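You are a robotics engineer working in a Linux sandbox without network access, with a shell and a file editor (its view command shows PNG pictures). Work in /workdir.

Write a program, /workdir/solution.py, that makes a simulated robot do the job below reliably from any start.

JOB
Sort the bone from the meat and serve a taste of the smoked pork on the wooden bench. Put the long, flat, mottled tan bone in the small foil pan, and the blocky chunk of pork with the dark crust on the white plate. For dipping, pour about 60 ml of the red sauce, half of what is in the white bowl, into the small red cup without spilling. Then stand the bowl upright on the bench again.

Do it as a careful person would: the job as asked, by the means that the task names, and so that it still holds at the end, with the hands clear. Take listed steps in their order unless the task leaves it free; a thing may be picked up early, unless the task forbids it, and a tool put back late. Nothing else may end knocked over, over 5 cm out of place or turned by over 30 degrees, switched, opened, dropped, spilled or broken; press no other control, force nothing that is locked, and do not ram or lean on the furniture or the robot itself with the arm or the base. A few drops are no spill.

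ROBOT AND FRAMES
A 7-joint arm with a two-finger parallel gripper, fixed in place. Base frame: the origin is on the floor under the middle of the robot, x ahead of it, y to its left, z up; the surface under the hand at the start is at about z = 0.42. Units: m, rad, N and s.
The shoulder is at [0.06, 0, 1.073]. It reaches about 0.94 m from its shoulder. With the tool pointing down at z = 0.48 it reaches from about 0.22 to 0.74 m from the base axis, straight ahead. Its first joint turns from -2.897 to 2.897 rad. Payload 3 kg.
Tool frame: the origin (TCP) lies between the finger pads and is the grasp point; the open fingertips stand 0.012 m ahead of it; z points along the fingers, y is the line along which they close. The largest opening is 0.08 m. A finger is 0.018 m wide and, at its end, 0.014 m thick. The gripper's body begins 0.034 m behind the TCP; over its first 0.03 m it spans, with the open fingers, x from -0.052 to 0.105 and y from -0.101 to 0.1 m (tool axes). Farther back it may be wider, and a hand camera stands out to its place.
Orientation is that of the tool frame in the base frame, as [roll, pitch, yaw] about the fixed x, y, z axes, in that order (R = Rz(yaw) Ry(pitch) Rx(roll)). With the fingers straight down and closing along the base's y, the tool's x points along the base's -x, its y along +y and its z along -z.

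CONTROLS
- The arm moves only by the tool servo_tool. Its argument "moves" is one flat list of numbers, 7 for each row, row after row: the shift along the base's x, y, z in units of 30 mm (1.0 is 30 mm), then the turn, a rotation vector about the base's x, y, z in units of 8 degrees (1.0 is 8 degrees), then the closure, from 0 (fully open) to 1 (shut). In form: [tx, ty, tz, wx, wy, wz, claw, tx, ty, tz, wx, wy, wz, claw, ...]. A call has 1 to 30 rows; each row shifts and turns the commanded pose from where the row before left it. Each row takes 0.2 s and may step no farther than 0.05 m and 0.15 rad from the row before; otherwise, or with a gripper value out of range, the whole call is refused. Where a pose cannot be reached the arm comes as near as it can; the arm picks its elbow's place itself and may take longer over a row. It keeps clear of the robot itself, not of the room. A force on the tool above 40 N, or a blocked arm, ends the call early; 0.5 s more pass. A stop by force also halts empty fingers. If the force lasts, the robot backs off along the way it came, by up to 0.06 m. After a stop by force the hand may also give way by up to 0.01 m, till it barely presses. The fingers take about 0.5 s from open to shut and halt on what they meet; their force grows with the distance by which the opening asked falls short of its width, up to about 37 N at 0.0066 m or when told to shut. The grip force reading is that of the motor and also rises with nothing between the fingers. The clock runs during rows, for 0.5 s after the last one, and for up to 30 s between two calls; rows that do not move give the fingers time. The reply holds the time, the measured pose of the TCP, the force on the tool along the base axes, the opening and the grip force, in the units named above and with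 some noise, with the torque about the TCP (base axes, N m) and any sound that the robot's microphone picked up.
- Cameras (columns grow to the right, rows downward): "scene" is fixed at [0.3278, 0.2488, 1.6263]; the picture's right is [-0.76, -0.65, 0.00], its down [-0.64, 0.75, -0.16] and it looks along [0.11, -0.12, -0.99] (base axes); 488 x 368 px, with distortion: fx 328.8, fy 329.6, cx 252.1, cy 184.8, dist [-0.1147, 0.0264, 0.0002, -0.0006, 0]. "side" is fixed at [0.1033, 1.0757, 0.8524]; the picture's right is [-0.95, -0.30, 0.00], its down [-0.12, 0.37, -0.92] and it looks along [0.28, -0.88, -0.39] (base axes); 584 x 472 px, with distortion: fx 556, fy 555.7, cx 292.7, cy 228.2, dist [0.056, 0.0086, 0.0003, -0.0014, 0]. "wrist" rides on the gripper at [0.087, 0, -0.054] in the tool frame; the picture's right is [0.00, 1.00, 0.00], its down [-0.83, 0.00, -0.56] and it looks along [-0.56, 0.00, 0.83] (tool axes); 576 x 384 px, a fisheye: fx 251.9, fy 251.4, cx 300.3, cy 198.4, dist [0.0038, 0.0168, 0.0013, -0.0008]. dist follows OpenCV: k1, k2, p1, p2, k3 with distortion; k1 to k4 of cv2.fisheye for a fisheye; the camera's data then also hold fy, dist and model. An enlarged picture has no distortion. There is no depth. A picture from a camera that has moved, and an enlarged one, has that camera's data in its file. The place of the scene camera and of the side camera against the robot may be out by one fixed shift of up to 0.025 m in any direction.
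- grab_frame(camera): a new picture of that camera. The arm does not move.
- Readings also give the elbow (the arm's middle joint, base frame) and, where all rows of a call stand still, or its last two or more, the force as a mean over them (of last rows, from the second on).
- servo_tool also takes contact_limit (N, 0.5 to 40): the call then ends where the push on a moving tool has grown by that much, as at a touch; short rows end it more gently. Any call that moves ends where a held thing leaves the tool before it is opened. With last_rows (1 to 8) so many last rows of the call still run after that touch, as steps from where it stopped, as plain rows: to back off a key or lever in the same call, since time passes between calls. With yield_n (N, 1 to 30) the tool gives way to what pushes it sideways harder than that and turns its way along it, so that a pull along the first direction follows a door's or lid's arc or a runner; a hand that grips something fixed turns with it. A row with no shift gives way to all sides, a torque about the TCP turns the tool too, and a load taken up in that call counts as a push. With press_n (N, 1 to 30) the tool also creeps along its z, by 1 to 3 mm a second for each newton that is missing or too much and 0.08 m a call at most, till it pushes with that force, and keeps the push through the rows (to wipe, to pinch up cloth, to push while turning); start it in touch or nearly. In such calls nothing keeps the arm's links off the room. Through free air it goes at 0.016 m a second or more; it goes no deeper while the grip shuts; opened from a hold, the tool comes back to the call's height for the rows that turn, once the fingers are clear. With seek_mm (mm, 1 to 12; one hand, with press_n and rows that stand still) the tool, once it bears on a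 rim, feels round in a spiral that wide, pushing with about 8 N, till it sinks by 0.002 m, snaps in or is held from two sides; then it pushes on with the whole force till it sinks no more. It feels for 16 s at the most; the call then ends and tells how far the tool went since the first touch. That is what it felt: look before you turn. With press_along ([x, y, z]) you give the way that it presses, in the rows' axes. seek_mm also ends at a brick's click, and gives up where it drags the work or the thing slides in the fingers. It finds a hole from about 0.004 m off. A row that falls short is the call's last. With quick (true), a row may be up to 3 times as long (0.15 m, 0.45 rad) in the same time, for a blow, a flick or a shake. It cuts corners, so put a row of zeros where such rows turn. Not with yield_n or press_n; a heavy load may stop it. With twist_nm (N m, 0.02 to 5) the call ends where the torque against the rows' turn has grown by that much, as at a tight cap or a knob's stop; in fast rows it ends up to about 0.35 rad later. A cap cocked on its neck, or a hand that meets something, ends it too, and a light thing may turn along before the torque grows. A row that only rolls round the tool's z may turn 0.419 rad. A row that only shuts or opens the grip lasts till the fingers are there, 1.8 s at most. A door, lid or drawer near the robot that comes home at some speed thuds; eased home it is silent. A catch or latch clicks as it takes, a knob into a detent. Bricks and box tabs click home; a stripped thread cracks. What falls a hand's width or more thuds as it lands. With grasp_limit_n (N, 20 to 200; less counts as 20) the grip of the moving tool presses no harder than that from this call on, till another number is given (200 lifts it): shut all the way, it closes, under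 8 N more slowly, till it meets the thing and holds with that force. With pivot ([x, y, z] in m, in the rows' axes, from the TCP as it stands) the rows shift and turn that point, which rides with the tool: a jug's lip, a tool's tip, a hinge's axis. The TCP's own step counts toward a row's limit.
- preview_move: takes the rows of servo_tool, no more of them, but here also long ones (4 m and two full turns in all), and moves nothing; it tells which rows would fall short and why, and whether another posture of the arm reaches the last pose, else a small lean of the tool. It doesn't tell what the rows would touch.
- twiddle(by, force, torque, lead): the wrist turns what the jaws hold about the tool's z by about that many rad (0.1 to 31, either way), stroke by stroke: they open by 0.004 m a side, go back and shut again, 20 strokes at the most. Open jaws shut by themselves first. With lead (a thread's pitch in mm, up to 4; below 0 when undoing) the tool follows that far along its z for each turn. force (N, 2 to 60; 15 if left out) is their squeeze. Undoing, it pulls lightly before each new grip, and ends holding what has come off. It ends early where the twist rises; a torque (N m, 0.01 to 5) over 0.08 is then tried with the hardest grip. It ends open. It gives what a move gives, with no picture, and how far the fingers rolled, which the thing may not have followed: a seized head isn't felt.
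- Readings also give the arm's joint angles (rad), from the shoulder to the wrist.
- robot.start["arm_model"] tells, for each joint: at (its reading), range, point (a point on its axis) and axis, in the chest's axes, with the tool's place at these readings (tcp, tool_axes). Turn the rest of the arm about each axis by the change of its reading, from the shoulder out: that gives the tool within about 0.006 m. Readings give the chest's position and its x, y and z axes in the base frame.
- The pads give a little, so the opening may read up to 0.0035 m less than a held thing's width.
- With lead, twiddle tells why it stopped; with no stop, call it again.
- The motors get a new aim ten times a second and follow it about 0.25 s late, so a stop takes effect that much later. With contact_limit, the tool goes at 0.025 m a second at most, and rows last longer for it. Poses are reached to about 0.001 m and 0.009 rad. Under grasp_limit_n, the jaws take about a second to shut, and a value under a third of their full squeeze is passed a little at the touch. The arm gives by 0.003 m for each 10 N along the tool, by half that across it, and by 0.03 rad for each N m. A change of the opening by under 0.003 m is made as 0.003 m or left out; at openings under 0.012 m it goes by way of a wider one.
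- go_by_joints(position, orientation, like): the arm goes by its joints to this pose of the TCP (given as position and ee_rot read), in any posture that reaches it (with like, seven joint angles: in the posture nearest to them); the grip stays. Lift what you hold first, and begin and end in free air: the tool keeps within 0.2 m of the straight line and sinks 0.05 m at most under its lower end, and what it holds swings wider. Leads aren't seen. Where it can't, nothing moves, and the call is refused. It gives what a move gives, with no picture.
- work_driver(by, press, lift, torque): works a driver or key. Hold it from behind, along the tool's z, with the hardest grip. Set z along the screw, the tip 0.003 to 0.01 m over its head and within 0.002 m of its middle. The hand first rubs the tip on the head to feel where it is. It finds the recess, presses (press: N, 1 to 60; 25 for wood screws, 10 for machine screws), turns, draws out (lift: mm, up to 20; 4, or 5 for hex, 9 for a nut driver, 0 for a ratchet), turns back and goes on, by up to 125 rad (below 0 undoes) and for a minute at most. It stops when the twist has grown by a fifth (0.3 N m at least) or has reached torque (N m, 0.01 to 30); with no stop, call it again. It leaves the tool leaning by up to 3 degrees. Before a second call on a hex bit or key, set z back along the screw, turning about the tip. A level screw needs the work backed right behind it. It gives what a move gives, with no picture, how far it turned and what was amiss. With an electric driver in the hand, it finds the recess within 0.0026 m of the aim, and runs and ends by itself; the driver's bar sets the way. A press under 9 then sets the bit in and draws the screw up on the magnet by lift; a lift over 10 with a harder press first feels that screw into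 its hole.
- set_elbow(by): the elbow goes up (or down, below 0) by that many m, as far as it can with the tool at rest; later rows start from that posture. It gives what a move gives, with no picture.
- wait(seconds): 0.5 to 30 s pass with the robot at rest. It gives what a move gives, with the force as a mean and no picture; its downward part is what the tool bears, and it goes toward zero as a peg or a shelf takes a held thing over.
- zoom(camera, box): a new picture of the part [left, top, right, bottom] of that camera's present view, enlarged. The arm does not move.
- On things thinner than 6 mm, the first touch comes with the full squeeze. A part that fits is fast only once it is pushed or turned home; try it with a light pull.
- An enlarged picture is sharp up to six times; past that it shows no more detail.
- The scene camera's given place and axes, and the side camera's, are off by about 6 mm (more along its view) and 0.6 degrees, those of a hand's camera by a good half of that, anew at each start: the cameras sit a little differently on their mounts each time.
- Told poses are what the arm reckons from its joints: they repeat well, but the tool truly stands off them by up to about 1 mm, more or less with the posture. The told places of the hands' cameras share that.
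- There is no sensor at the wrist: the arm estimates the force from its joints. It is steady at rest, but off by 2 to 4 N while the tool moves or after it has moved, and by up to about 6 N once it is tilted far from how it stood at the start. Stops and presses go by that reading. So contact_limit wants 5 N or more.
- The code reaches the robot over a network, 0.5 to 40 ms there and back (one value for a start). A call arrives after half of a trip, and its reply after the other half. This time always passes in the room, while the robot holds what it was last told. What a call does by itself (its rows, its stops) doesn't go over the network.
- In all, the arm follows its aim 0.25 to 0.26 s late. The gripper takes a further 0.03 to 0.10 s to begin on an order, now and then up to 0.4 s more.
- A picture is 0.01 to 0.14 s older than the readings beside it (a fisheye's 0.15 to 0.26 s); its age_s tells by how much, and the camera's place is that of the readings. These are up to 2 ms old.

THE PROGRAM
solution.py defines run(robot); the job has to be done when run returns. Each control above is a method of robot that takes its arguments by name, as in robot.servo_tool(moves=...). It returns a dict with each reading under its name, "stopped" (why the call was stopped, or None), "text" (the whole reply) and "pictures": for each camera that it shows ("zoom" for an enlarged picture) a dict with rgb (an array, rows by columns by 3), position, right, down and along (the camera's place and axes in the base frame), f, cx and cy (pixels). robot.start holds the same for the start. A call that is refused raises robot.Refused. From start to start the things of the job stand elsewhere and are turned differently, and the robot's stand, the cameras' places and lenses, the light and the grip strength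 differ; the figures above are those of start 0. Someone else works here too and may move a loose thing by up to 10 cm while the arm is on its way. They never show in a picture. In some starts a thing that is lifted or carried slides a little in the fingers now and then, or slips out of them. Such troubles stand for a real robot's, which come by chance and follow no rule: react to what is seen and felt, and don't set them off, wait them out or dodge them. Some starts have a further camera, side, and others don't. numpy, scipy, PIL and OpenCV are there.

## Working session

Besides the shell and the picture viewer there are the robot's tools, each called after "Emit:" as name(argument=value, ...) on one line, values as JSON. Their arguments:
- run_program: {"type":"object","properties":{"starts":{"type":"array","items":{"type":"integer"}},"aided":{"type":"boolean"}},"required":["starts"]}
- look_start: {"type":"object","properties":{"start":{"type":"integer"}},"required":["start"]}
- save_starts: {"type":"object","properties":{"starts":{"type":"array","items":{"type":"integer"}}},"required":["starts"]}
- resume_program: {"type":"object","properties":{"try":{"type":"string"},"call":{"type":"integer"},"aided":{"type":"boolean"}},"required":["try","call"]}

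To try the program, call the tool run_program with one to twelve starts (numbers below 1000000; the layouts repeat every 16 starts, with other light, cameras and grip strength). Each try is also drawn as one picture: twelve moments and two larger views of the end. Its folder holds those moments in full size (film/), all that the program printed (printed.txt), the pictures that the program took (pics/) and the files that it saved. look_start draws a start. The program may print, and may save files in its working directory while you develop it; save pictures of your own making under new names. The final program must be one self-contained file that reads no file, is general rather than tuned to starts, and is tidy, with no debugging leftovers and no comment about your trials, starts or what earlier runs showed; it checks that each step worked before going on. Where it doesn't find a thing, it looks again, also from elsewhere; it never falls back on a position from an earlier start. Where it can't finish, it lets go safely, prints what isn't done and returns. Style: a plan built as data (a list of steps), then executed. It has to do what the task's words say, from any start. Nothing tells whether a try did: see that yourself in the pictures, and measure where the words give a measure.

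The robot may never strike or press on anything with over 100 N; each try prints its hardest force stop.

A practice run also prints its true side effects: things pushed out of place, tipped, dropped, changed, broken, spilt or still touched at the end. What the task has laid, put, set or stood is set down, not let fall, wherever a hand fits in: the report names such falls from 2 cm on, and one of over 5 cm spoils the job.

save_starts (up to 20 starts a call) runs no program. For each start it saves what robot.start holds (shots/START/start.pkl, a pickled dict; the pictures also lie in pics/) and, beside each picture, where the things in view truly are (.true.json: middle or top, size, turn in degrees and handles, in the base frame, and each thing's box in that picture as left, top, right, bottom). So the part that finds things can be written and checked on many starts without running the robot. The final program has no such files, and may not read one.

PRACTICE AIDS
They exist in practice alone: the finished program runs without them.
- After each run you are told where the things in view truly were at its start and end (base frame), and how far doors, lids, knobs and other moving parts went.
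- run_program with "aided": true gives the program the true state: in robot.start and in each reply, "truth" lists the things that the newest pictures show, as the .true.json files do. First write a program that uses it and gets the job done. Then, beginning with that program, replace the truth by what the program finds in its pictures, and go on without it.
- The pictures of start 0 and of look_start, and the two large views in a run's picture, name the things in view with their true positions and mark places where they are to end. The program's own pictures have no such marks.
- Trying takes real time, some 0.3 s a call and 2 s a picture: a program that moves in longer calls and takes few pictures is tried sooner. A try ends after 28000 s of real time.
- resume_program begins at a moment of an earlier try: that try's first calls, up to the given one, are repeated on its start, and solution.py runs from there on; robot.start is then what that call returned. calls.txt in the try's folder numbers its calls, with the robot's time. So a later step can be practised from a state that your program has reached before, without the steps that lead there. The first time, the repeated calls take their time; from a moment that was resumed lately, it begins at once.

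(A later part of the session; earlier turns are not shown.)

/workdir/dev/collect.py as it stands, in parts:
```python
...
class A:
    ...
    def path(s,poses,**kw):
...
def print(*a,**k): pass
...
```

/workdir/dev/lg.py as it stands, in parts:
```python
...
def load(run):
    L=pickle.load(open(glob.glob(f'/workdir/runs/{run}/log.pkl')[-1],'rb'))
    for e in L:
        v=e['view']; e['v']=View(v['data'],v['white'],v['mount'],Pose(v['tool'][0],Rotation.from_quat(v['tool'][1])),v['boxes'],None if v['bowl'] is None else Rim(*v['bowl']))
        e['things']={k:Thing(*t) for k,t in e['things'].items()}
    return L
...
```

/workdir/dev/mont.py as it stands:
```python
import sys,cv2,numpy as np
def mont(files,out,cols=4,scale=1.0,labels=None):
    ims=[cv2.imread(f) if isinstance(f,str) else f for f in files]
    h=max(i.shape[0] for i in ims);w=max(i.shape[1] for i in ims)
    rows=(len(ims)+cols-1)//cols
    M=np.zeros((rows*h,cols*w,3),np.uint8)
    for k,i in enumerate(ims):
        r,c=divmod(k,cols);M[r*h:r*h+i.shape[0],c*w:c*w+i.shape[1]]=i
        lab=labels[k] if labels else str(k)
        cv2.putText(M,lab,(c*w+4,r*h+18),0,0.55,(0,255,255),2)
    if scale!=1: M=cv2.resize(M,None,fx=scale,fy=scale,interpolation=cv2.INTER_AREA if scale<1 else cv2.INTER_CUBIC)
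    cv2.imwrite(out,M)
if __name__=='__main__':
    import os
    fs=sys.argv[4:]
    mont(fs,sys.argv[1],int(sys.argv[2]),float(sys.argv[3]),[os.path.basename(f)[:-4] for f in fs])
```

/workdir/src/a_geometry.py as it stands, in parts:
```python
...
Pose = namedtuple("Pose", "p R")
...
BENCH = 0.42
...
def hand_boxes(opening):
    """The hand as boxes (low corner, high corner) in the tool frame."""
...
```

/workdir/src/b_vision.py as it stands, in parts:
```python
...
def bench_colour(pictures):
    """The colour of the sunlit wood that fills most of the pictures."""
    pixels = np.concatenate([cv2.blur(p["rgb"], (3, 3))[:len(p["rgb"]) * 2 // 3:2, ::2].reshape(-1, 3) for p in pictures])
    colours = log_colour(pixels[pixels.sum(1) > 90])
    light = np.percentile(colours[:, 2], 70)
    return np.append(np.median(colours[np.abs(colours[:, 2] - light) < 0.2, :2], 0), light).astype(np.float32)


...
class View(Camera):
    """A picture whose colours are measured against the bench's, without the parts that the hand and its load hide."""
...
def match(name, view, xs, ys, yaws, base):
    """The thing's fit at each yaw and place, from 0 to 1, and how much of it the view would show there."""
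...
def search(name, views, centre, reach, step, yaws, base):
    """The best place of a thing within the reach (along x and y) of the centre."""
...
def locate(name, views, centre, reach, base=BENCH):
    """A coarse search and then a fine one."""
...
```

```bash
cd /workdir; cat src/c_arm.py src/d_planning.py; cat dev/build.sh; cat dev/lg.py; ls dev; ls runs | tail -30
```

```text
# ---------------------------------------------------------------- the arm

def blend(start, goal, share):
    """A pose on the way from one to the other, which turns about the vertical and keeps away from the robot's column."""
    swing = heading_of(goal) - heading_of(start)
    lean = (frame(0, -swing).R * goal.R * start.R.inv()).as_rotvec()
    p = start.p + share * (goal.p - start.p)
    return Pose(polar(azimuth(p), max(extent(p), min(extent(start.p), extent(goal.p), 0.36)), p[2]),
                frame(0, share * swing).R * Rotation.from_rotvec(share * lean) * start.R)


def between(start, goal, step, turn):
    """Poses that ease from one to the other, no farther apart than the step and the turn."""
    marks = [blend(start, goal, share) for share in np.linspace(0, 1, 21)]
    rows = max(max(np.linalg.norm(b.p - a.p) / step, (b.R * a.R.inv()).magnitude() / turn) for a, b in zip(marks, marks[1:]))
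    return [blend(start, goal, s * s * (3 - 2 * s)) for s in np.linspace(0, 1, int(30 * rows) + 2)[1:]]


def alike(one, other):
    """Whether both ends of the hand are at about the same places in two poses."""
    return all(np.linalg.norm(backed(one, d).p - backed(other, d).p) < 0.03 for d in (0.0, HAND))


class Arm:
    def __init__(self, robot):
        self.robot, self.state, self.claw = robot, robot.start, 0.0
        self.pace, self.blocked = BRISK, []  # blocked: poses at which the arm could not go on

    @property
    def pose(self):
        return Pose(np.array(self.state["position"]), Rotation.from_euler("xyz", self.state["ee_rot"]))

    @property
    def gap(self):
        return self.state["finger_gap"]

    def rows(self, poses):
        rows = []
        for last, pose in zip([self.pose] + poses, poses):
            rows += [*((pose.p - last.p) / 0.03), *((pose.R * last.R.inv()).as_rotvec() / np.radians(8)), self.claw]
        return [float(value) for value in rows]

    def reaches(self, poses):
        legs = list(zip(poses[:1] + poses, poses))
        if any(alike(pose, stuck) for stuck in self.blocked for leg in legs for pose in between(*leg, *STEADY)):
            return False
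        path = [p for a, b in zip([self.pose] + poses, poses) for p in between(a, b, 0.45, 1.4)]
        path = path if len(path) <= 30 else poses
        try:
            return "would fall short" not in self.robot.preview_move(moves=self.rows(path))
        except self.robot.Refused:
            return False

    def follow(self, poses, **options):
        """Runs through the poses and tells whether that was stopped."""
        for first in range(0, len(poses), 30):
            part = poses[first:first + 30]
            self.state = self.robot.servo_tool(moves=self.rows(part), **options)
            if self.state["stopped"]:
                return True
            if np.linalg.norm(self.pose.p - part[-1].p) > 0.012 or (self.pose.R * part[-1].R.inv()).magnitude() > 0.08:
                self.blocked.append(self.pose)
                raise Trouble("the arm fell short of a pose")
        return False

    def move(self, *goals):
        path = [p for a, b in zip((self.pose,) + goals, goals) for p in between(a, b, *self.pace)]
        if self.follow(path + path[-1:]):
            why, here = self.state["stopped"], self.pose
            if "robot's body" in why:
                self.blocked.append(here)
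                self.follow(between(here, Pose(here.p + 0.03 * toward(azimuth(here.p)), here.R), *self.pace))
            raise Trouble("a move was " + why.split(";")[0])

    def touch(self, goal, force, step=0.003):
        """Feels its way straight to the goal and tells whether it met something."""
        start = self.pose
        count = int(np.linalg.norm(goal.p - start.p) / step + 2)
        turn = (goal.R * start.R.inv()).as_rotvec()
        return self.follow([Pose(start.p + s * (goal.p - start.p), Rotation.from_rotvec(s * turn) * start.R)
                            for s in np.linspace(0, 1, count + 1)[1:]], contact_limit=force)

    def fingers(self, opening, rows=3):
        """Takes the fingers to an opening over a number of rows; where their tips catch, they go on a little higher."""
        for attempt in range(3):
            claws = 1 - np.clip(np.linspace(self.gap, np.clip(opening, 0, OPEN), rows + 1), 0, OPEN) / OPEN
            if attempt:
                self.claw = float(claws[0])
                self.follow([raised(self.pose, self.pose.p[2] + 0.0008)])
            self.claw = float(claws[-1])
            moves = [value for claw in [*claws[1:], self.claw] for value in [0.0] * 6 + [float(claw)]]
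            self.state = self.robot.servo_tool(moves=moves, grasp_limit_n=SQUEEZE)
            if not self.state["stopped"]:
                return

    def rest(self, seconds):
        self.state = self.robot.wait(seconds=seconds)


# ---------------------------------------------------------------- choosing poses

def slack(pose):
    """Roughly the reach that is left at a low pose, where the shoulder's joint limit holds the elbow up."""
    elbow = SHOULDER + 0.299 * toward(azimuth(pose.p)) - 0.131 * UP
    along = pose.R.apply(UP)
    arm = elbow - pose.p + HAND * along
    height = (arm * along).sum(-1)
    return 0.388 - np.hypot(height, np.sqrt((arm * arm).sum(-1) - height ** 2) - WRIST)


def wrist_room(pose):
    """How far the arm's wrist stays from the robot's stand."""
    flange = backed(pose, HAND).p
    wrist = flange - WRIST * toward(azimuth(flange))
    return np.linalg.norm(np.maximum(np.abs(wrist) - STAND, 0), axis=-1)


def wrist_bend(pose):
    """How far the hand is bent back from the forearm, in the arm's plane. Its joint ends at about 0.58."""
    along, flange = pose.R.apply(UP), backed(pose, HAND).p
    lean = np.arctan2((along * toward(azimuth(flange))).sum(-1), -along[..., 2])
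    out, down = extent(flange) - WRIST * np.cos(lean), SHOULDER[2] - flange[..., 2] + WRIST * np.sin(lean)
    span = np.hypot(out, down)
    corner = np.arccos(np.clip((span ** 2 + FOREARM ** 2 - UPPER_ARM ** 2) / (2 * span * FOREARM), -1, 1))
    return lean + corner + FOREARM_KINK - np.arctan2(out, down)


def strain(pose):
    """A cost for a wrist that is turned far round, bent far back or drawn close to the stand."""
    twist = np.abs(heading_of(pose) - azimuth(pose.p))
    return (np.interp(twist, [0, 1.75, 2.5, np.pi], [0, 0.0035, 0.01, 0.2])
            + np.interp(wrist_bend(pose), [0.42, 0.52, 0.62, 0.8], [0.0, 0.006, 0.04, 0.4])
            + np.interp(wrist_room(pose), [0.05, 0.09, 0.11, 0.14], [0.3, 0.03, 0.004, 0.0]))


def hand_points(opening):
    """Points on the underside of the fingers, the hand's body and its camera."""
    slabs = [([-0.03, -0.101], [0.03, 0.101], -0.034), ([-0.052, -0.025], [0.105, 0.025], -0.034)]
    slabs += [(low[:2], high[:2], high[2]) for low, high in hand_boxes(opening)[1:]]
    return np.array([(x, y, z) for low, high, z in slabs
                     for x, y in product(*(np.linspace(a, b, int((b - a) / 0.022) + 2) for a, b in zip(low, high)))])


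def thing_points(name):
    """Points on the underside of a thing, in its own frame."""
    if name == "bowl":
        return np.concatenate([circle(Rim(z * UP, UP), r, np.linspace(0, 2 * np.pi, 24, endpoint=False))
                               for z, r in zip(*BOWL_OUTSIDE)])
    along = np.linspace(-1, 1, 5) * (0.064 if name == "bone" else 0.025)
    return np.array([(u, side * (bone_width(u) / 2 - 0.003 if name == "bone" else 0.025), 0.0)
                     for u in along for side in (-1, 1)])


def crowding(things, points):
    """A cost that grows as the points come near the things; it is prohibitive where they meet."""
    cost = 0.0
    for margin, price in ((0.0, 1.0), (0.004, 0.03), (0.008, 0.015), (0.012, 0.008), (0.018, 0.004), (0.026, 0.002)):
        top = surface(things, points, margin)
        cost = cost + price * ((top > BENCH) & (points[..., 2] < top + 0.001 + 0.3 * margin)).any(-1)
    return cost


def lift_needed(things, points, margin):
    return (surface(things, points, margin) - points[..., 2]).max(-1)


def ranked(poses, cost):
    """The cheapest of the poses as (cost, pose), best first."""
    return [(cost[k], Pose(poses.p[k], poses.R[int(k)])) for k in np.argsort(cost)[:30] if cost[k] < 0.5]


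def cheapest_first(entries):
    return [entry[1:] for entry in sorted(entries, key=lambda entry: entry[0]) if entry[0] < 0.5]


def options(*choices):
    return np.array(list(product(*choices))).T


def hover(pose, lowest):
    """The pose, raised until the point that hangs the given way under the TCP clears everything."""
    return raised(pose, max(OVERHEAD + lowest, pose.p[2] + 0.03))


def grasps(thing, others, now, misses):
    """Poses in which to take the bone across its width or the pork by two faces, as (cost, pose), best first."""
    if thing.name == "bone":  # its edge is thin, so the fingertips go down to the bench, lowest at its wide side
        turn, along, roll, pitch = options((0, np.pi), np.arange(-0.04, 0.041, 0.01), (-0.04, 0, 0.04),
                                           np.linspace(-0.2, 0.3, 6))
        depth = FINGERTIP * np.cos(pitch) + 0.042 * np.abs(roll) + 0.009 * np.abs(np.sin(pitch))
        cost = 0.15 * np.abs(along - (0.01, -0.01, 0.025)[misses % 3]) + 0.8 * np.abs(roll)
        cost += 0.015 * ramp(np.abs(along - 0.005), 0.015, 0.025)  # held by an end it is ill balanced
        cost += 0.04 * np.maximum(-pitch * np.cos(turn), 0) + 0.03 * np.maximum(-pitch, 0)
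    else:
        turn, depth, roll, pitch = options(np.arange(4) * np.pi / 2, (0.03, 0.037), (-0.1, 0, 0.1),
                                           np.linspace(-0.24, 0.24, 5))
        along, cost = 0 * turn, 0.5 * (depth - 0.03)
    p = at(thing.xy, thing.base) + along[:, None] * toward(thing.yaw) + depth[:, None] * UP
    poses = Pose(p, pointing_down(thing.yaw + turn) * Rotation.from_rotvec(np.stack([roll, pitch, 0 * roll], 1)))
    give = 0.005 if thing.base > BENCH else 0.0  # in a dish the hand may touch its floor
    cost += crowding(others, carried(poses, hand_points(OPENING[thing.name])) + give * UP) + strain(poses)
    cost += 0.08 * np.abs(roll) + 0.03 * np.abs(pitch) + 3 * np.maximum(0.003 - slack(poses), 0)
    return ranked(poses, cost + 0.001 * np.abs(heading_of(poses) - heading_of(now)))


def taken(thing, pose, gap):
    """The thing as a load, drawn to the middle between fingers that have shut at the pose."""
    grip = compose(inverse(pose), frame(at(thing.xy, thing.base), thing.yaw))
    return Load(thing.name, Pose(grip.p * [1, 0, 1], grip.R), pose, gap)


def placings(load, dish, others, now):
    """Poses in which the load lies in the dish, or hangs as little over it as can be, as (cost, pose), best first."""
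    shifts = np.arange(-0.04, 0.041, 0.01)
    turn, x, y, lean = options(np.radians(np.arange(-140, 141, 10 if load.name == "bone" else 35)), shifts, shifts,
                               (0, 0.08, 0.16) if load.name == "bone" else (0, 0.05))
    outward = azimuth(dish.xy)
    yaw = outward + turn - heading_of(inverse(load.grip))
    lying = frame(at(dish.xy, BENCH) + np.stack([x, y, 0 * x], 1), yaw)
    lying = Pose(lying.p, tipped(outward, -lean) * lying.R)
    poses, body = compose(lying, inverse(load.grip)), carried(lying, thing_points(load.name))
    hand = carried(poses, hand_points(load.gap + RELEASE))
    rests = lift_needed([dish], body, 0.0)
    lift = np.max([rests, lift_needed([dish] + others, hand, 0.005) + 0.003, -slack(poses) / 0.72], 0)
    cost = lift + np.interp(lift - rests, [0.012, 0.017, 0.05], [0.0, 0.005, 0.14]) + lift_needed([dish], body, 0.005)
    cost += 0.08 * np.hypot(x, y) + 0.02 * lean + strain(poses) + 0.001 * np.abs(heading_of(poses) - heading_of(now))
    return ranked(Pose(poses.p + lift[:, None] * UP, poses.R), cost)


def food_grasps(thing, dish, others, now, misses):
    """The grasps, best first by how well the thing can then be laid in the dish."""
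    found = []
    for cost, pose in grasps(thing, others + [dish], now, misses):
        ways = placings(taken(thing, pose, 0.045), dish, others, pose)
        found.append((cost + (ways[0][0] if ways else 0.3), pose))
    return [pose for pose, in cheapest_first(found)]


def detour(start, goal, things):
    """Poses on the way, set aside so that a load that slips would land among the things and not in the sauce."""
    marks = [blend(start, goal, share) for share in np.linspace(0, 1, 5)]
    sideways = np.cross(UP, goal.p - start.p)
    if np.linalg.norm(sideways) < 0.1:
        return []
    offsets = options([0.0], *[np.arange(-0.2, 0.201, 0.025)] * 3, [0.0]).T
    corners = np.array([mark.p for mark in marks]) + offsets[..., None] * sideways / np.linalg.norm(sideways)
    legs = np.diff(corners, axis=1)
    points = corners[:, :-1, None] + np.linspace(0.05, 0.95, 10)[:, None] * legs[:, :, None]
    ring = toward(np.linspace(0, 2 * np.pi, 12, endpoint=False))[:, :2]
    patches = [thing.xy + RADIUS.get(thing.name, 0.07) * ring for thing in things] + [start.p[:2] + 0.05 * ring]
    sides = ConvexHull(np.concatenate(patches)).equations
    outside = (points[..., :2] @ sides[:, :2].T + sides[:, 2]).max(-1)
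    risk = ramp(outside, -0.05, 0.0) + 5 * np.maximum(outside, 0) + 3 * ramp(np.abs(extent(points) - 0.5), 0.2, 0.23)
    risk += sum(ramp(distance_from(thing, points), 0.055, 0.015) for thing in things if thing.name in BRIM)
    best = np.argmin((np.linalg.norm(legs, axis=-1) * (0.1 + risk.mean(-1))).sum(-1))
    return [Pose(corners[best, k], marks[k].R) for k in (1, 2, 3)]


def bowl_grip(side):
    """The bowl's pose in the tool frame when its wall is pinched across from the pouring lip, which lies along its x."""
    R = tipped(0.0, -BOWL_FLARE) * pointing_down(side * np.pi / 2)
    return inverse(Pose(np.array([0.0015 - RADIUS["bowl"], 0.0, HEIGHT["bowl"]]) + PINCH * R.apply(UP), R))


def pouring(grip, cup, bearing, tilt):
    """The tool's pose for the bowl tilted toward the bearing, with its lip as low over the cup as it safely goes."""
    R = tipped(bearing, tilt) * frame(0, bearing).R
    lip = at(cup.xy, cup.base + HEIGHT["cup"]) - 0.012 * toward(bearing)
    bowl = Pose(lip - R.apply([RADIUS["bowl"], 0.0, HEIGHT["bowl"]]), R)
    lift = lift_needed([cup], carried(bowl, thing_points("bowl")), 0.008) + 0.008
    return compose(Pose(bowl.p + lift * UP, R), inverse(grip))


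def bearings(grip, place):
    """Bearings of the bowl's lip for which the hand faces more or less away from the robot."""
    return azimuth(place) - heading_of(inverse(grip)) + np.radians(np.arange(-100, 101, 10))


def pour_ways(grip, cup, others):
    """Bearings to pour along, as (cost, bearing), best first."""
    ways = []
    for bearing in bearings(grip, cup.xy):
        poses = [pouring(grip, cup, bearing, np.radians(tilt)) for tilt in (0, 22, 35, 50)]
        points = np.concatenate([carried(compose(pose, grip), thing_points("bowl")) for pose in poses])
        ways.append((crowding(others, points) + max(strain(pose) for pose in poses), bearing))
    return sorted(way for way in ways if way[0] < 0.5)


def bowl_grasps(bowl, cup, others, now):
    """Poses in which to pinch the bowl's wall, best first."""
    found = []
    for grip in (bowl_grip(1), bowl_grip(-1)):
        ways = pour_ways(grip, cup, others)
        for bearing in bearings(grip, bowl.xy) if ways else ():
            pose = compose(frame(at(bowl.xy, bowl.base), bearing), inverse(grip))
            cost = crowding(others + [cup], carried(pose, hand_points(OPENING["bowl"]))) + strain(pose) + ways[0][0]
            found.append((cost + 0.001 * abs(heading_of(pose) - heading_of(now)), pose, grip))
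    return cheapest_first(found)


#!/bin/bash
cd /workdir
python3 - "$@" <<'P'
import sys,glob
parts=[open(f).read().strip('\n') for f in sorted(glob.glob('src/*.py'))]
s='\n\n\n'.join(parts)+'\n'
for extra in sys.argv[1:]: s+=open(f'dev/{extra}.py').read()
compile(s,'solution.py','exec'); open('solution.py','w').write(s); print(len(s.splitlines()),'lines')
P
import pickle,glob,sys,numpy as np,cv2
sys.path.insert(0,'/workdir/dev')
from mont import mont
exec('\n'.join(open(f).read() for f in sorted(glob.glob('/workdir/src/*.py'))))
N={'bone':'shoulder bone','pan':'small foil water pan','pork':'piece of pork','bowl':'sauce bowl','cup':'ramekin','plate':'side plate'}
def load(run):
    L=pickle.load(open(glob.glob(f'/workdir/runs/{run}/log.pkl')[-1],'rb'))
    for e in L:
        v=e['view']; e['v']=View(v['data'],v['white'],v['mount'],Pose(v['tool'][0],Rotation.from_quat(v['tool'][1])),v['boxes'],None if v['bowl'] is None else Rim(*v['bowl']))
        e['things']={k:Thing(*t) for k,t in e['things'].items()}
    return L
def show(L,idx,out='/workdir/view/a.png',cols=3,scale=1):
    mont([L[i]['v'].data['rgb'][:,:,::-1].copy() for i in idx],out,cols,scale,[str(i) for i in idx])
if __name__=='__main__':
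    L=load(sys.argv[1]); show(L,[int(x) for x in sys.argv[4:]],cols=int(sys.argv[2]),scale=float(sys.argv[3]))
base.py
build.sh
cam.py
collect.py
cyc.py
data.py
ev1.py
ev10.py
ev11.py
ev12.py
ev13.py
ev2.py
ev3.py
ev3b.py
ev4.py
ev5.py
ev6.py
ev7.py
ev8.py
ev9.py
exp_body.py
exp_cycle.py
exp_flip.py
exp_grip.py
exp_j.py
exp_lean.py
exp_pour.py
exp_prev.py
exp_rel.py
exp_replay.py
exp_slide.py
fk.py
grips.py
held.py
j6.py
lev.py
lg.py
mont.py
moves.py
ov.py
porkcol.py
porkev.py
porkev2.py
porkset.py
slide.sh
slides.py
slips.py
solution_v1.py
solution_v2.py
sum.sh
tail.py
unw.py
054_start70
054_start71
054_start79
054_start83
055_start113
055_start117
055_start70
055_start71
055_start74
055_start79
055_start83
055_start97
056_start106
056_start112
056_start117
056_start118
056_start119
056_start120
057_start122
057_start123
057_start124
057_start125
057_start126
057_start127
057_start128
057_start129
057_start130
057_start131
057_start132
057_start133
```

```bash
cd /workdir; ls runs/057_start124; ls runs/057_start124/pics | head -100; cat runs/057_start124/printed.txt | cut -c1-220 | head -150
```

```text
calls.txt
film
film.png
pics
printed.txt
solution.py
000_scene.json
000_scene.png
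000_side.json
000_side.png
000_wrist.json
000_wrist.png
003_wrist.json
003_wrist.png
006_wrist.json
006_wrist.png
008_wrist.json
008_wrist.png
011_wrist.json
011_wrist.png
013_wrist.json
013_wrist.png
014_zoom.json
014_zoom.png
016_wrist.json
016_wrist.png
017_zoom.json
017_zoom.png
020_wrist.json
020_wrist.png
021_zoom.json
021_zoom.png
023_wrist.json
023_wrist.png
026_wrist.json
026_wrist.png
030_wrist.json
030_wrist.png
031_wrist.json
031_wrist.png
035_wrist.json
035_wrist.png
044_wrist.json
044_wrist.png
045_wrist.json
045_wrist.png
047_wrist.json
047_wrist.png
057_wrist.json
057_wrist.png
060_wrist.json
060_wrist.png
062_wrist.json
062_wrist.png
065_wrist.json
065_wrist.png
068_wrist.json
068_wrist.png
071_wrist.json
071_wrist.png
072_wrist.json
072_wrist.png
077_wrist.json
077_wrist.png
081_wrist.json
081_wrist.png
084_wrist.json
084_wrist.png
086_wrist.json
086_wrist.png
089_wrist.json
089_wrist.png
090_wrist.json
090_wrist.png
094_wrist.json
094_wrist.png
099_wrist.json
099_wrist.png
101_wrist.json
101_wrist.png
103_wrist.json
103_wrist.png
107_wrist.json
107_wrist.png
108_wrist.json
108_wrist.png
111_wrist.json
111_wrist.png
116_wrist.json
116_wrist.png
118_wrist.json
118_wrist.png
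120_wrist.json
120_wrist.png
124_wrist.json
124_wrist.png
125_wrist.json
125_wrist.png
128_wrist.json
128_wrist.png
133_wrist.json
133_wrist.png
135_wrist.json
135_wrist.png
137_wrist.json
137_wrist.png
Trying to put the pork on the plate: the pork has moved.
Trying to put the pork on the plate: the pork has moved.
Trying to put the pork on the plate: the pork has moved.
Trying to put the pork on the plate: the pork has moved.
Trying to put the pork on the plate: the pork has moved.
Trying to put the pork on the plate: the pork has moved.
Trying to put the pork on the plate: the pork has moved.
Trying to put the pork on the plate: the pork has moved.
About 61 ml of sauce are in the cup and 47 ml in the bowl.
Not done: put the pork on the plate.
```

```bash
cd /workdir; cat dev/tail.py; dev/build.sh tail
```

```text
# ======== development logging
import pickle as _pk, time as _tm, traceback as _tb
_LOG=[]; _TXT=[]; _T={}
_N={'bone':'shoulder bone','pan':'small foil water pan','pork':'piece of pork','bowl':'sauce bowl','cup':'ramekin','plate':'side plate'}
_J=[None]
def _say(*a): _TXT.append(f"{_J[0].arm.state['t'] if _J[0] else 0:6.1f} "+' '.join(str(x) for x in a))
class _R:
    def __init__(s,r): s.r=r; s.start=r.start; s.Refused=r.Refused; s.n=0
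    def __getattr__(s,k):
        def f(**kw):
            o=getattr(s.r,k)(**kw); s.n+=1
            for t in o.get('truth',[]): _T[t['name']]=t
            if k=='servo_tool':
                _TXT.append(f"   #{s.n} t{o['t']:.1f} n{len(kw['moves'])//7} p{o['position']} e{o['ee_rot']} F{o['force']} gap{o['finger_gap']} {o['finger_force']} {(o['stopped'] or '')[:110]} {[ (q,o[q]) for q in o if 'reach' in q]}")
            if k=='preview_move' and 'would fall short' in o: _TXT.append('   preview: '+str(o['would fall short'])[:170])
            return o
        return f
_view=Job.view
def _v(self,picture):
    v=_view(self,picture)
    if not _LOG or _LOG[-1]['view']['data'] is not picture:
        _LOG.append(dict(call=self.robot.n,t=self.arm.state['t'],view=dict(data=picture,white=v.white,mount=self.mount,tool=(v.tool.p,v.tool.R.as_quat()),boxes=v.boxes,bowl=None if v.bowl is None else tuple(v.bowl)),truth=dict(_T),step=_S[-1],things={k:tuple(t) for k,t in self.things.items()}))
    return v
Job.view=_v
_S=['']
_locate=locate
def locate(name,views,centre,reach,base=BENCH):
    th=_locate(name,views,centre,reach,base); t=_T.get(_N[name]); e=''
    if t:
        per={'bone':360,'pan':180,'pork':90}.get(name)
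        e=f"err {np.linalg.norm(th.xy-t['centre'][:2])*1e3:.0f}"+(f"/{wrap(np.degrees(th.yaw)-t['yaw'],per):+.0f}" if per else '')
    _say(f"see[{len(_LOG)-1}] {name} r{reach[0]} {np.round(th.xy,3)} {np.degrees(th.yaw):.0f} s{th.score:.2f}{'' if th.score>=SURE[name] else ' LOW'} z{views[0].tool.p[2]:.3f} {e}")
    return th
_fit=fit_rim
def fit_rim(view,name,rim,*a):
    q,r=_fit(view,name,rim,*a); t=_T.get(_N[name])
    _say(f"rim[{len(_LOG)-1}] {name} {np.round(r.centre,4)} moved {np.round((r.centre-rim.centre)*1e3,1)} tilt {np.degrees(np.arccos(np.clip(r.axis[2],-1,1))):.1f} (was {np.degrees(np.arccos(np.clip(rim.axis[2],-1,1))):.1f}) q{q:.2f}",(t['centre'],t['tilt']) if t else '')
    return q,r
_si=sauce_in
def sauce_in(*a):
    r=_si(*a); _say('sauce',a[1],r); return r
def _wrap(f):
    def g(job,*a):
        _J[0]=job; _S.append(f.__name__+str(a)); _say('==',f.__name__,a)
        try: return f(job,*a)
        except Trouble as e: _say('TROUBLE',e); raise
        finally:
            if f.__name__=='calibrate': _say('mount',np.round(job.mount*1e3,1))
    return g
PLAN=[(t,[(_wrap(a[0]),*a[1:]) for a in acts]) for t,acts in PLAN]
_run=run
def run(robot):
    for t in robot.start.get('truth',[]): _T[t['name']]=t
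    try: _run(_R(robot))
    except Exception: print(_tb.format_exc()[-700:])
    finally:
        open('log.txt','w').write('\n'.join(_TXT)+'\n'); _pk.dump(_LOG,open('log.pkl','wb'))
1395 lines
```

Emit:
run_program(starts=[124,127], aided=true)

```text
start 124: the program ran to its end; ended at 442 s after 186 calls; force stops 0; side effects: none; picture: runs/058_start124/film.png
truly, at the start (base frame, m): shoulder bone middle [0.393, 0.121, 0.426], turned 123.0 degrees; small foil water pan middle [0.59, 0.118, 0.445], turned -7.0 degrees; piece of pork middle [0.629, -0.08, 0.447], turned -79.0 degrees; side plate middle [0.44, -0.484, 0.43], turned 76.0 degrees; sauce bowl middle [0.466, -0.149, 0.451], turned -177.0 degrees; ramekin middle [0.402, -0.294, 0.443], turned -79.0 degrees; right deck bench top [0.54, -0.15, 0.42], turned -90.0 degrees; meat claw middle [0.5, 0.34, 0.431], turned -90.0 degrees
truly, at the end (base frame, m): shoulder bone middle [0.592, 0.117, 0.43], turned 2.0 degrees; small foil water pan middle [0.59, 0.118, 0.445], turned -7.0 degrees; piece of pork middle [0.438, -0.484, 0.453], turned -142.0 degrees; side plate middle [0.44, -0.484, 0.43], turned 76.0 degrees; sauce bowl middle [0.466, -0.15, 0.451], turned 176.0 degrees; ramekin middle [0.402, -0.294, 0.443], turned -79.0 degrees; right deck bench top [0.54, -0.15, 0.42], turned -90.0 degrees
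About 59 ml of sauce are in the cup and 49 ml in the bowl.
The job is done.

start 127: the program ran to its end; ended at 453 s after 188 calls; force stops 1, the hardest at 40 N; side effects: none; picture: runs/058_start127/film.png
truly, at the start (base frame, m): shoulder bone middle [0.357, 0.25, 0.426], turned 148.0 degrees; small foil water pan middle [0.633, 0.303, 0.445], turned -82.0 degrees; piece of pork middle [0.641, 0.053, 0.447], turned 149.0 degrees; side plate middle [0.523, -0.462, 0.43], turned 32.0 degrees; sauce bowl middle [0.394, 0.049, 0.451], turned -180.0 degrees; ramekin middle [0.433, -0.197, 0.443], turned -30.0 degrees; right deck bench top [0.49, -0.15, 0.42], turned -90.0 degrees
truly, at the end (base frame, m): shoulder bone middle [0.635, 0.302, 0.43], turned -92.0 degrees; small foil water pan middle [0.633, 0.303, 0.445], turned -82.0 degrees; piece of pork middle [0.523, -0.464, 0.453], turned 137.0 degrees; side plate middle [0.523, -0.462, 0.43], turned 32.0 degrees; sauce bowl middle [0.394, 0.046, 0.451], turned -176.0 degrees; ramekin middle [0.433, -0.197, 0.443], turned -30.0 degrees; right deck bench top [0.49, -0.15, 0.42], turned -90.0 degrees
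About 58 ml of sauce are in the cup and 49 ml in the bowl.
The job is done.
```

```bash
cd /workdir; cat runs/057_start124/pics/077_wrist.json; sed -n 60,100p runs/057_start124/calls.txt | cut -c1-200; grep -n "mount" runs/058_start124/log.txt; cat runs/057_start127/printed.txt; grep -n "stopped\|force" runs/058_start127/log.txt | head
```

```text
{"position": [0.5067, -0.1564, 0.5137], "right": [-0.0333, 0.9994, 0.0017], "down": [0.8251, 0.0265, 0.5644], "along": [0.564, 0.0201, -0.8255], "f": 251.9, "cx": 300.3, "cy": 198.4, "fy": 251.4, "dist": [0.0038, 0.0168, 0.0013, -0.0008], "model": "fisheye", "age_s": 0.179}60 110.7 s grab_frame
61 112.5 s servo_tool
62 117.0 s servo_tool
63 117.0 s grab_frame
64 118.8 s servo_tool
65 119.8 s wait
66 121.8 s servo_tool
67 121.8 s grab_frame
68 123.7 s servo_tool
69 123.7 s grab_frame
70 126.4 s servo_tool
71 126.4 s grab_frame
72 127.0 s preview_move
73 128.9 s servo_tool
74 128.9 s grab_frame
75 129.7 s grab_frame
76 131.3 s servo_tool
77 135.8 s servo_tool
78 135.8 s grab_frame
79 137.6 s servo_tool
80 138.6 s wait
81 140.3 s servo_tool
82 140.4 s grab_frame
83 142.4 s servo_tool
84 142.4 s grab_frame
85 145.0 s servo_tool
86 145.0 s grab_frame
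87 145.7 s preview_move
88 147.6 s servo_tool
89 147.6 s grab_frame
90 148.2 s grab_frame
91 149.8 s servo_tool
92 154.1 s servo_tool
93 154.1 s grab_frame
94 155.9 s servo_tool
95 156.9 s wait
96 158.8 s servo_tool
97 158.8 s grab_frame
98 160.8 s servo_tool
99 160.8 s grab_frame
100 163.4 s servo_tool
24:  35.4 mount [-0.8  2.9  0.1]
Trying to put the pork on the plate: the pork has moved.
About 56 ml of sauce are in the cup and 50 ml in the bowl.
The job is done.
35:   #29 t56.9 n9 p[0.3486, 0.2527, 0.4323] e[-3.142, 0.001, 2.589] F[0.3, 0.5, 0.9] gap0.0529 0.1 stopped in row 2: the force on the tool passed its limit at 40 N (the readings are from after the stop); the c []
78:   #74 t132.7 n27 p[0.5224, -0.4626, 0.4569] e[-3.14, -0.007, 2.356] F[-1.2, 0.7, 0.7] gap0.0525 17.8 stopped in row 27: the force on the tool changed by as much as was asked; the commanded pose now lies on the r []
260:   #177 t438.9 n30 p[0.3805, 0.1113, 0.4617] e[-2.817, 0.012, -2.998] F[0.5, -1.3, -1.4] gap0.0049 19.3 stopped in row 30: the force on the tool changed by as much as was asked; the commanded pose now lies on the r []
```

```bash
cd /workdir; cat > dev/off.py <<'E'
import json,glob,sys,numpy as np,cv2
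from PIL import Image
exec('\n'.join(open(f).read() for f in sorted(glob.glob('/workdir/src/*.py'))))
def pic(run,n,cam='wrist'):
    d=json.load(open(f'/workdir/runs/{run}/pics/{n:03d}_{cam}.json'))
    for k in ('position','right','down','along'): d[k]=np.array(d[k])
    d['rgb']=np.array(Image.open(f'/workdir/runs/{run}/pics/{n:03d}_{cam}.png').convert('RGB')); return d
def toolof(d):
    C=np.array([[0,1,0],[-0.83,0,-0.56],[-0.56,0,0.83]],float); C/=np.linalg.norm(C,axis=1)[:,None]
    R=Rotation.from_matrix(np.stack([d['right'],d['down'],d['along']],1)@C)
    return Pose(d['position']-R.apply([0.087,0,-0.054]),R)
def viewof(run,n,white,gap=0.08,mount=np.zeros(3)):
    d=pic(run,n); return View(d,white,mount,toolof(d),list(hand_boxes(gap)))
E
cat > /tmp/t.py <<'E'
import sys; sys.path.insert(0,'/workdir/dev')
from off import *
run='057_start124'
white=bench_colour([pic(run,n) for n in (3,6,8)])
known=None
for n in (68,71,72,77,81,89,90,94,107,108,111):
    v=viewof(run,n,white,mount=np.array([-0.0008,0.0029,0]))
    s=locate('pork',[v],known.xy if known else (0.58,-0.15),(0.1,0.1))
    if n in (77,94,111):
        here=search('pork',[v],known.xy,(0.006,)*2,0.002,[known.yaw],known.base)
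        print('   here',here.score, match('pork',v,known.xy[0]+0.002*np.arange(-40,41),known.xy[1]+0.002*np.arange(-40,41),[known.yaw],BENCH)[1][0,40,40])
    else: known=s
    print(n,np.round(v.tool.p,3),np.round(s.xy,3),round(np.degrees(s.yaw)),round(s.score,2))
print(locate('bowl',[viewof(run,68,white)],(0.466,-0.149),(0.05,0.05)))
E
python3 /tmp/t.py
```

```text
68 [ 0.631 -0.08   0.513] [ 0.593 -0.153] 2 0.48
71 [ 0.594 -0.153  0.514] [ 0.589 -0.158] 0 0.77
72 [ 0.594 -0.153  0.514] [ 0.589 -0.158] 0 0.78
   here 0.17864922437500622 1.0000000261052173
77 [ 0.594 -0.153  0.46 ] [ 0.619 -0.157] -6 0.22
81 [ 0.62  -0.157  0.61 ] [ 0.588 -0.157] 0 0.3
89 [ 0.59  -0.157  0.515] [ 0.59  -0.158] -2 0.8
90 [ 0.59  -0.157  0.515] [ 0.59  -0.158] -2 0.79
   here 0.12437696575836306 1.0000000425725162
94 [ 0.59  -0.157  0.461] [ 0.626 -0.158] 84 0.21
107 [ 0.589 -0.157  0.514] [ 0.589 -0.158] -2 0.79
108 [ 0.588 -0.157  0.513] [ 0.59  -0.158] -2 0.79
   here 0.1236149143690956 1.0000000425725162
111 [ 0.589 -0.157  0.461] [ 0.627 -0.156] 84 0.22
Thing(name='bowl', xy=array([ 0.41 , -0.205]), yaw=0.0, base=0.42, score=0.0)
```

```bash
cd /workdir; python3 dev/mont.py view/a.png 2 1.2 runs/057_start124/pics/0{72,77}_wrist.png
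```

```text
(no output)
```

View /workdir/view/a.png

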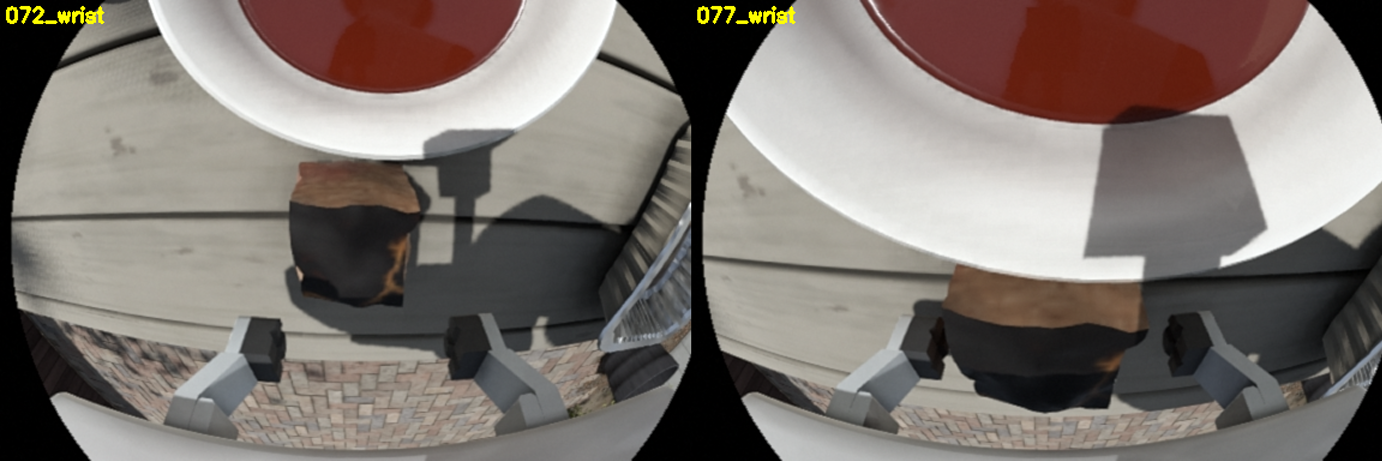

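```bash
cd /workdir; cat runs/057_start130/printed.txt; ls runs/057_start130/pics | grep png | head -40 | tr '\n' ' '; sed -n 25,62p runs/057_start130/calls.txt | tr '\n' ';'
```

```text
Trying to put the bone in the foil pan: a move was stopped in row 3: the held thing left the tool.
While letting go: the bone slipped out of the fingers.
Trying to put the bone in the foil pan: no way to take the bone is clear and in reach.
Trying to put the bone in the foil pan: no way to take the bone is clear and in reach.
Trying to put the bone in the foil pan: no way to take the bone is clear and in reach.
Trying to put the bone in the foil pan: no way to take the bone is clear and in reach.
Trying to put the bone in the foil pan: no way to take the bone is clear and in reach.
Trying to put the bone in the foil pan: no way to take the bone is clear and in reach.
Trying to put the bone in the foil pan: no way to take the bone is clear and in reach.
About 61 ml of sauce are in the cup and 44 ml in the bowl.
Not done: put the bone in the foil pan.
000_scene.png 000_side.png 000_wrist.png 004_wrist.png 006_wrist.png 008_wrist.png 011_wrist.png 013_wrist.png 014_zoom.png 016_wrist.png 017_zoom.png 020_wrist.png 021_zoom.png 023_wrist.png 026_wrist.png 028_wrist.png 032_wrist.png 033_wrist.png 038_wrist.png 046_wrist.png 047_wrist.png 052_wrist.png 054_wrist.png 056_wrist.png 060_wrist.png 062_wrist.png 066_wrist.png 068_wrist.png 071_wrist.png 074_wrist.png 077_wrist.png 079_wrist.png 083_wrist.png 085_wrist.png 089_wrist.png 091_wrist.png 095_wrist.png 097_wrist.png 100_wrist.png 101_wrist.png 25 46.1 s preview_move;26 48.4 s servo_tool;27 48.4 s grab_frame;28 49.1 s grab_frame;29 51.5 s servo_tool;30 57.6 s servo_tool;31 57.6 s grab_frame;32 60.2 s servo_tool;33 63.1 s servo_tool;34 64.8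 s servo_tool;35 64.9 s preview_move;36 71.4 s servo_tool;37 71.5 s grab_frame;38 72.2 s grab_frame;39 74.1 s servo_tool;40 75.1 s wait;41 78.6 s servo_tool;42 78.6 s grab_frame;43 80.6 s servo_tool;44 80.6 s grab_frame;45 82.4 s servo_tool;46 82.4 s grab_frame;47 84.1 s wait;48 85.2 s servo_tool;49 85.2 s grab_frame;50 87.0 s servo_tool;51 87.0 s grab_frame;52 88.7 s wait;53 90.0 s servo_tool;54 90.0 s grab_frame;55 92.0 s servo_tool;56 92.0 s grab_frame;57 93.7 s wait;58 94.9 s servo_tool;59 94.9 s grab_frame;60 96.7 s servo_tool;61 96.7 s grab_frame;62 98.4 s wait;
```

View /workdir/runs/057_start130/film.png

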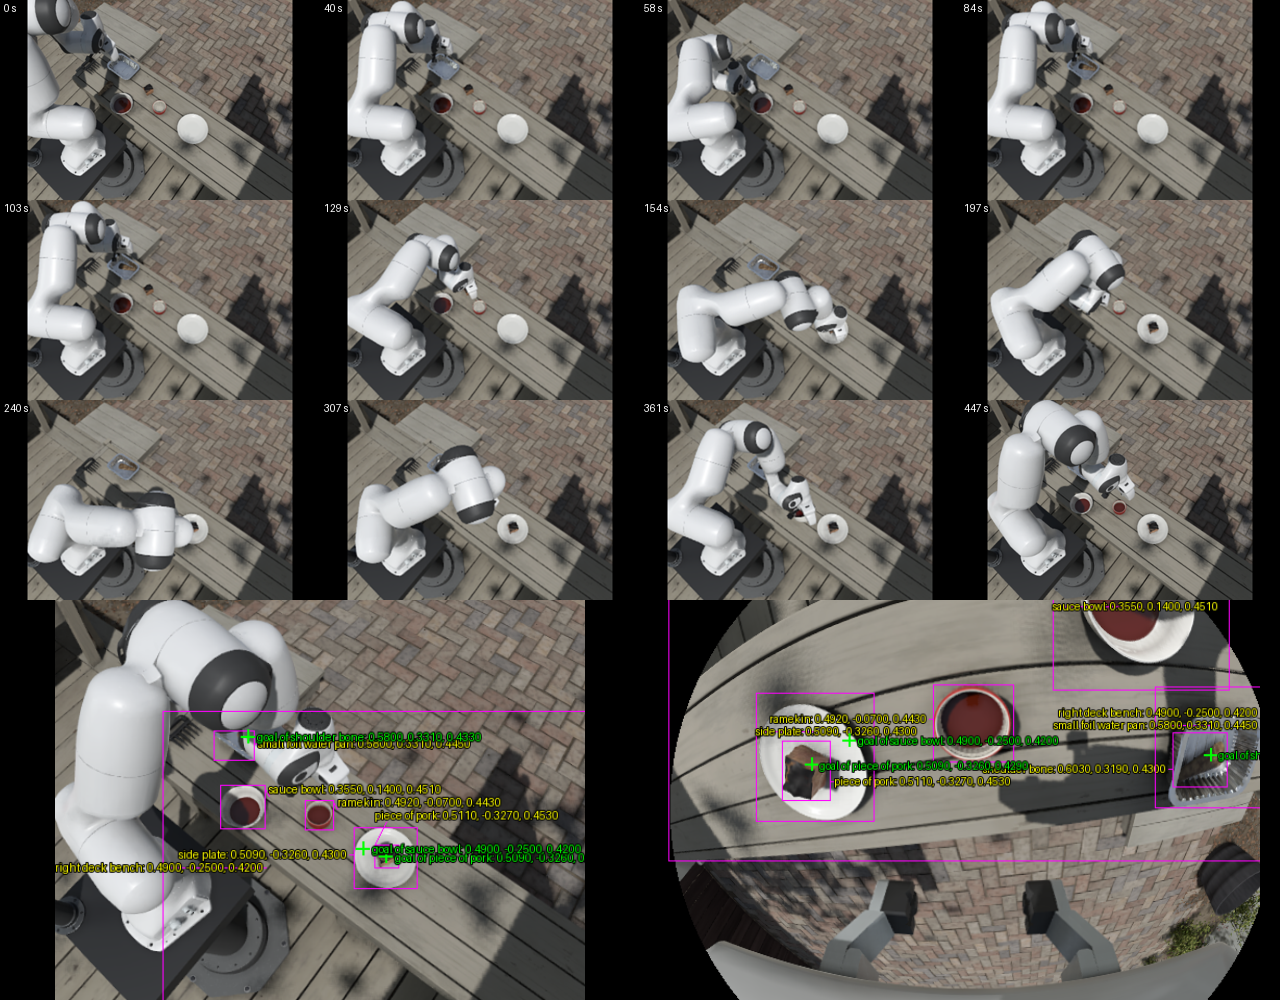

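```bash
cd /workdir; python3 dev/mont.py view/a.png 2 1.0 runs/057_start130/pics/0{46,47,52,56}_wrist.png; grep -h position runs/057_start130/pics/0{46,47,52}_wrist.json | cut -c1-200
```

```text
{"position": [0.5844, 0.2128, 0.5807], "right": [-0.9991, -0.0405, -0.0065], "down": [-0.0372, 0.8255, 0.5631], "along": [-0.0174, 0.5629, -0.8264], "f": 251.9, "cx": 300.3, "cy": 198.4, "fy": 251.4, 
{"position": [0.5842, 0.2128, 0.5806], "right": [-0.9991, -0.0406, -0.0065], "down": [-0.0373, 0.8257, 0.5628], "along": [-0.0175, 0.5626, -0.8266], "f": 251.9, "cx": 300.3, "cy": 198.4, "fy": 251.4, 
{"position": [0.5069, 0.2904, 0.6643], "right": [-0.548, 0.8365, -0.0021], "down": [0.6904, 0.4536, 0.5635], "along": [0.4723, 0.3074, -0.8261], "f": 251.9, "cx": 300.3, "cy": 198.4, "fy": 251.4, "dis
```

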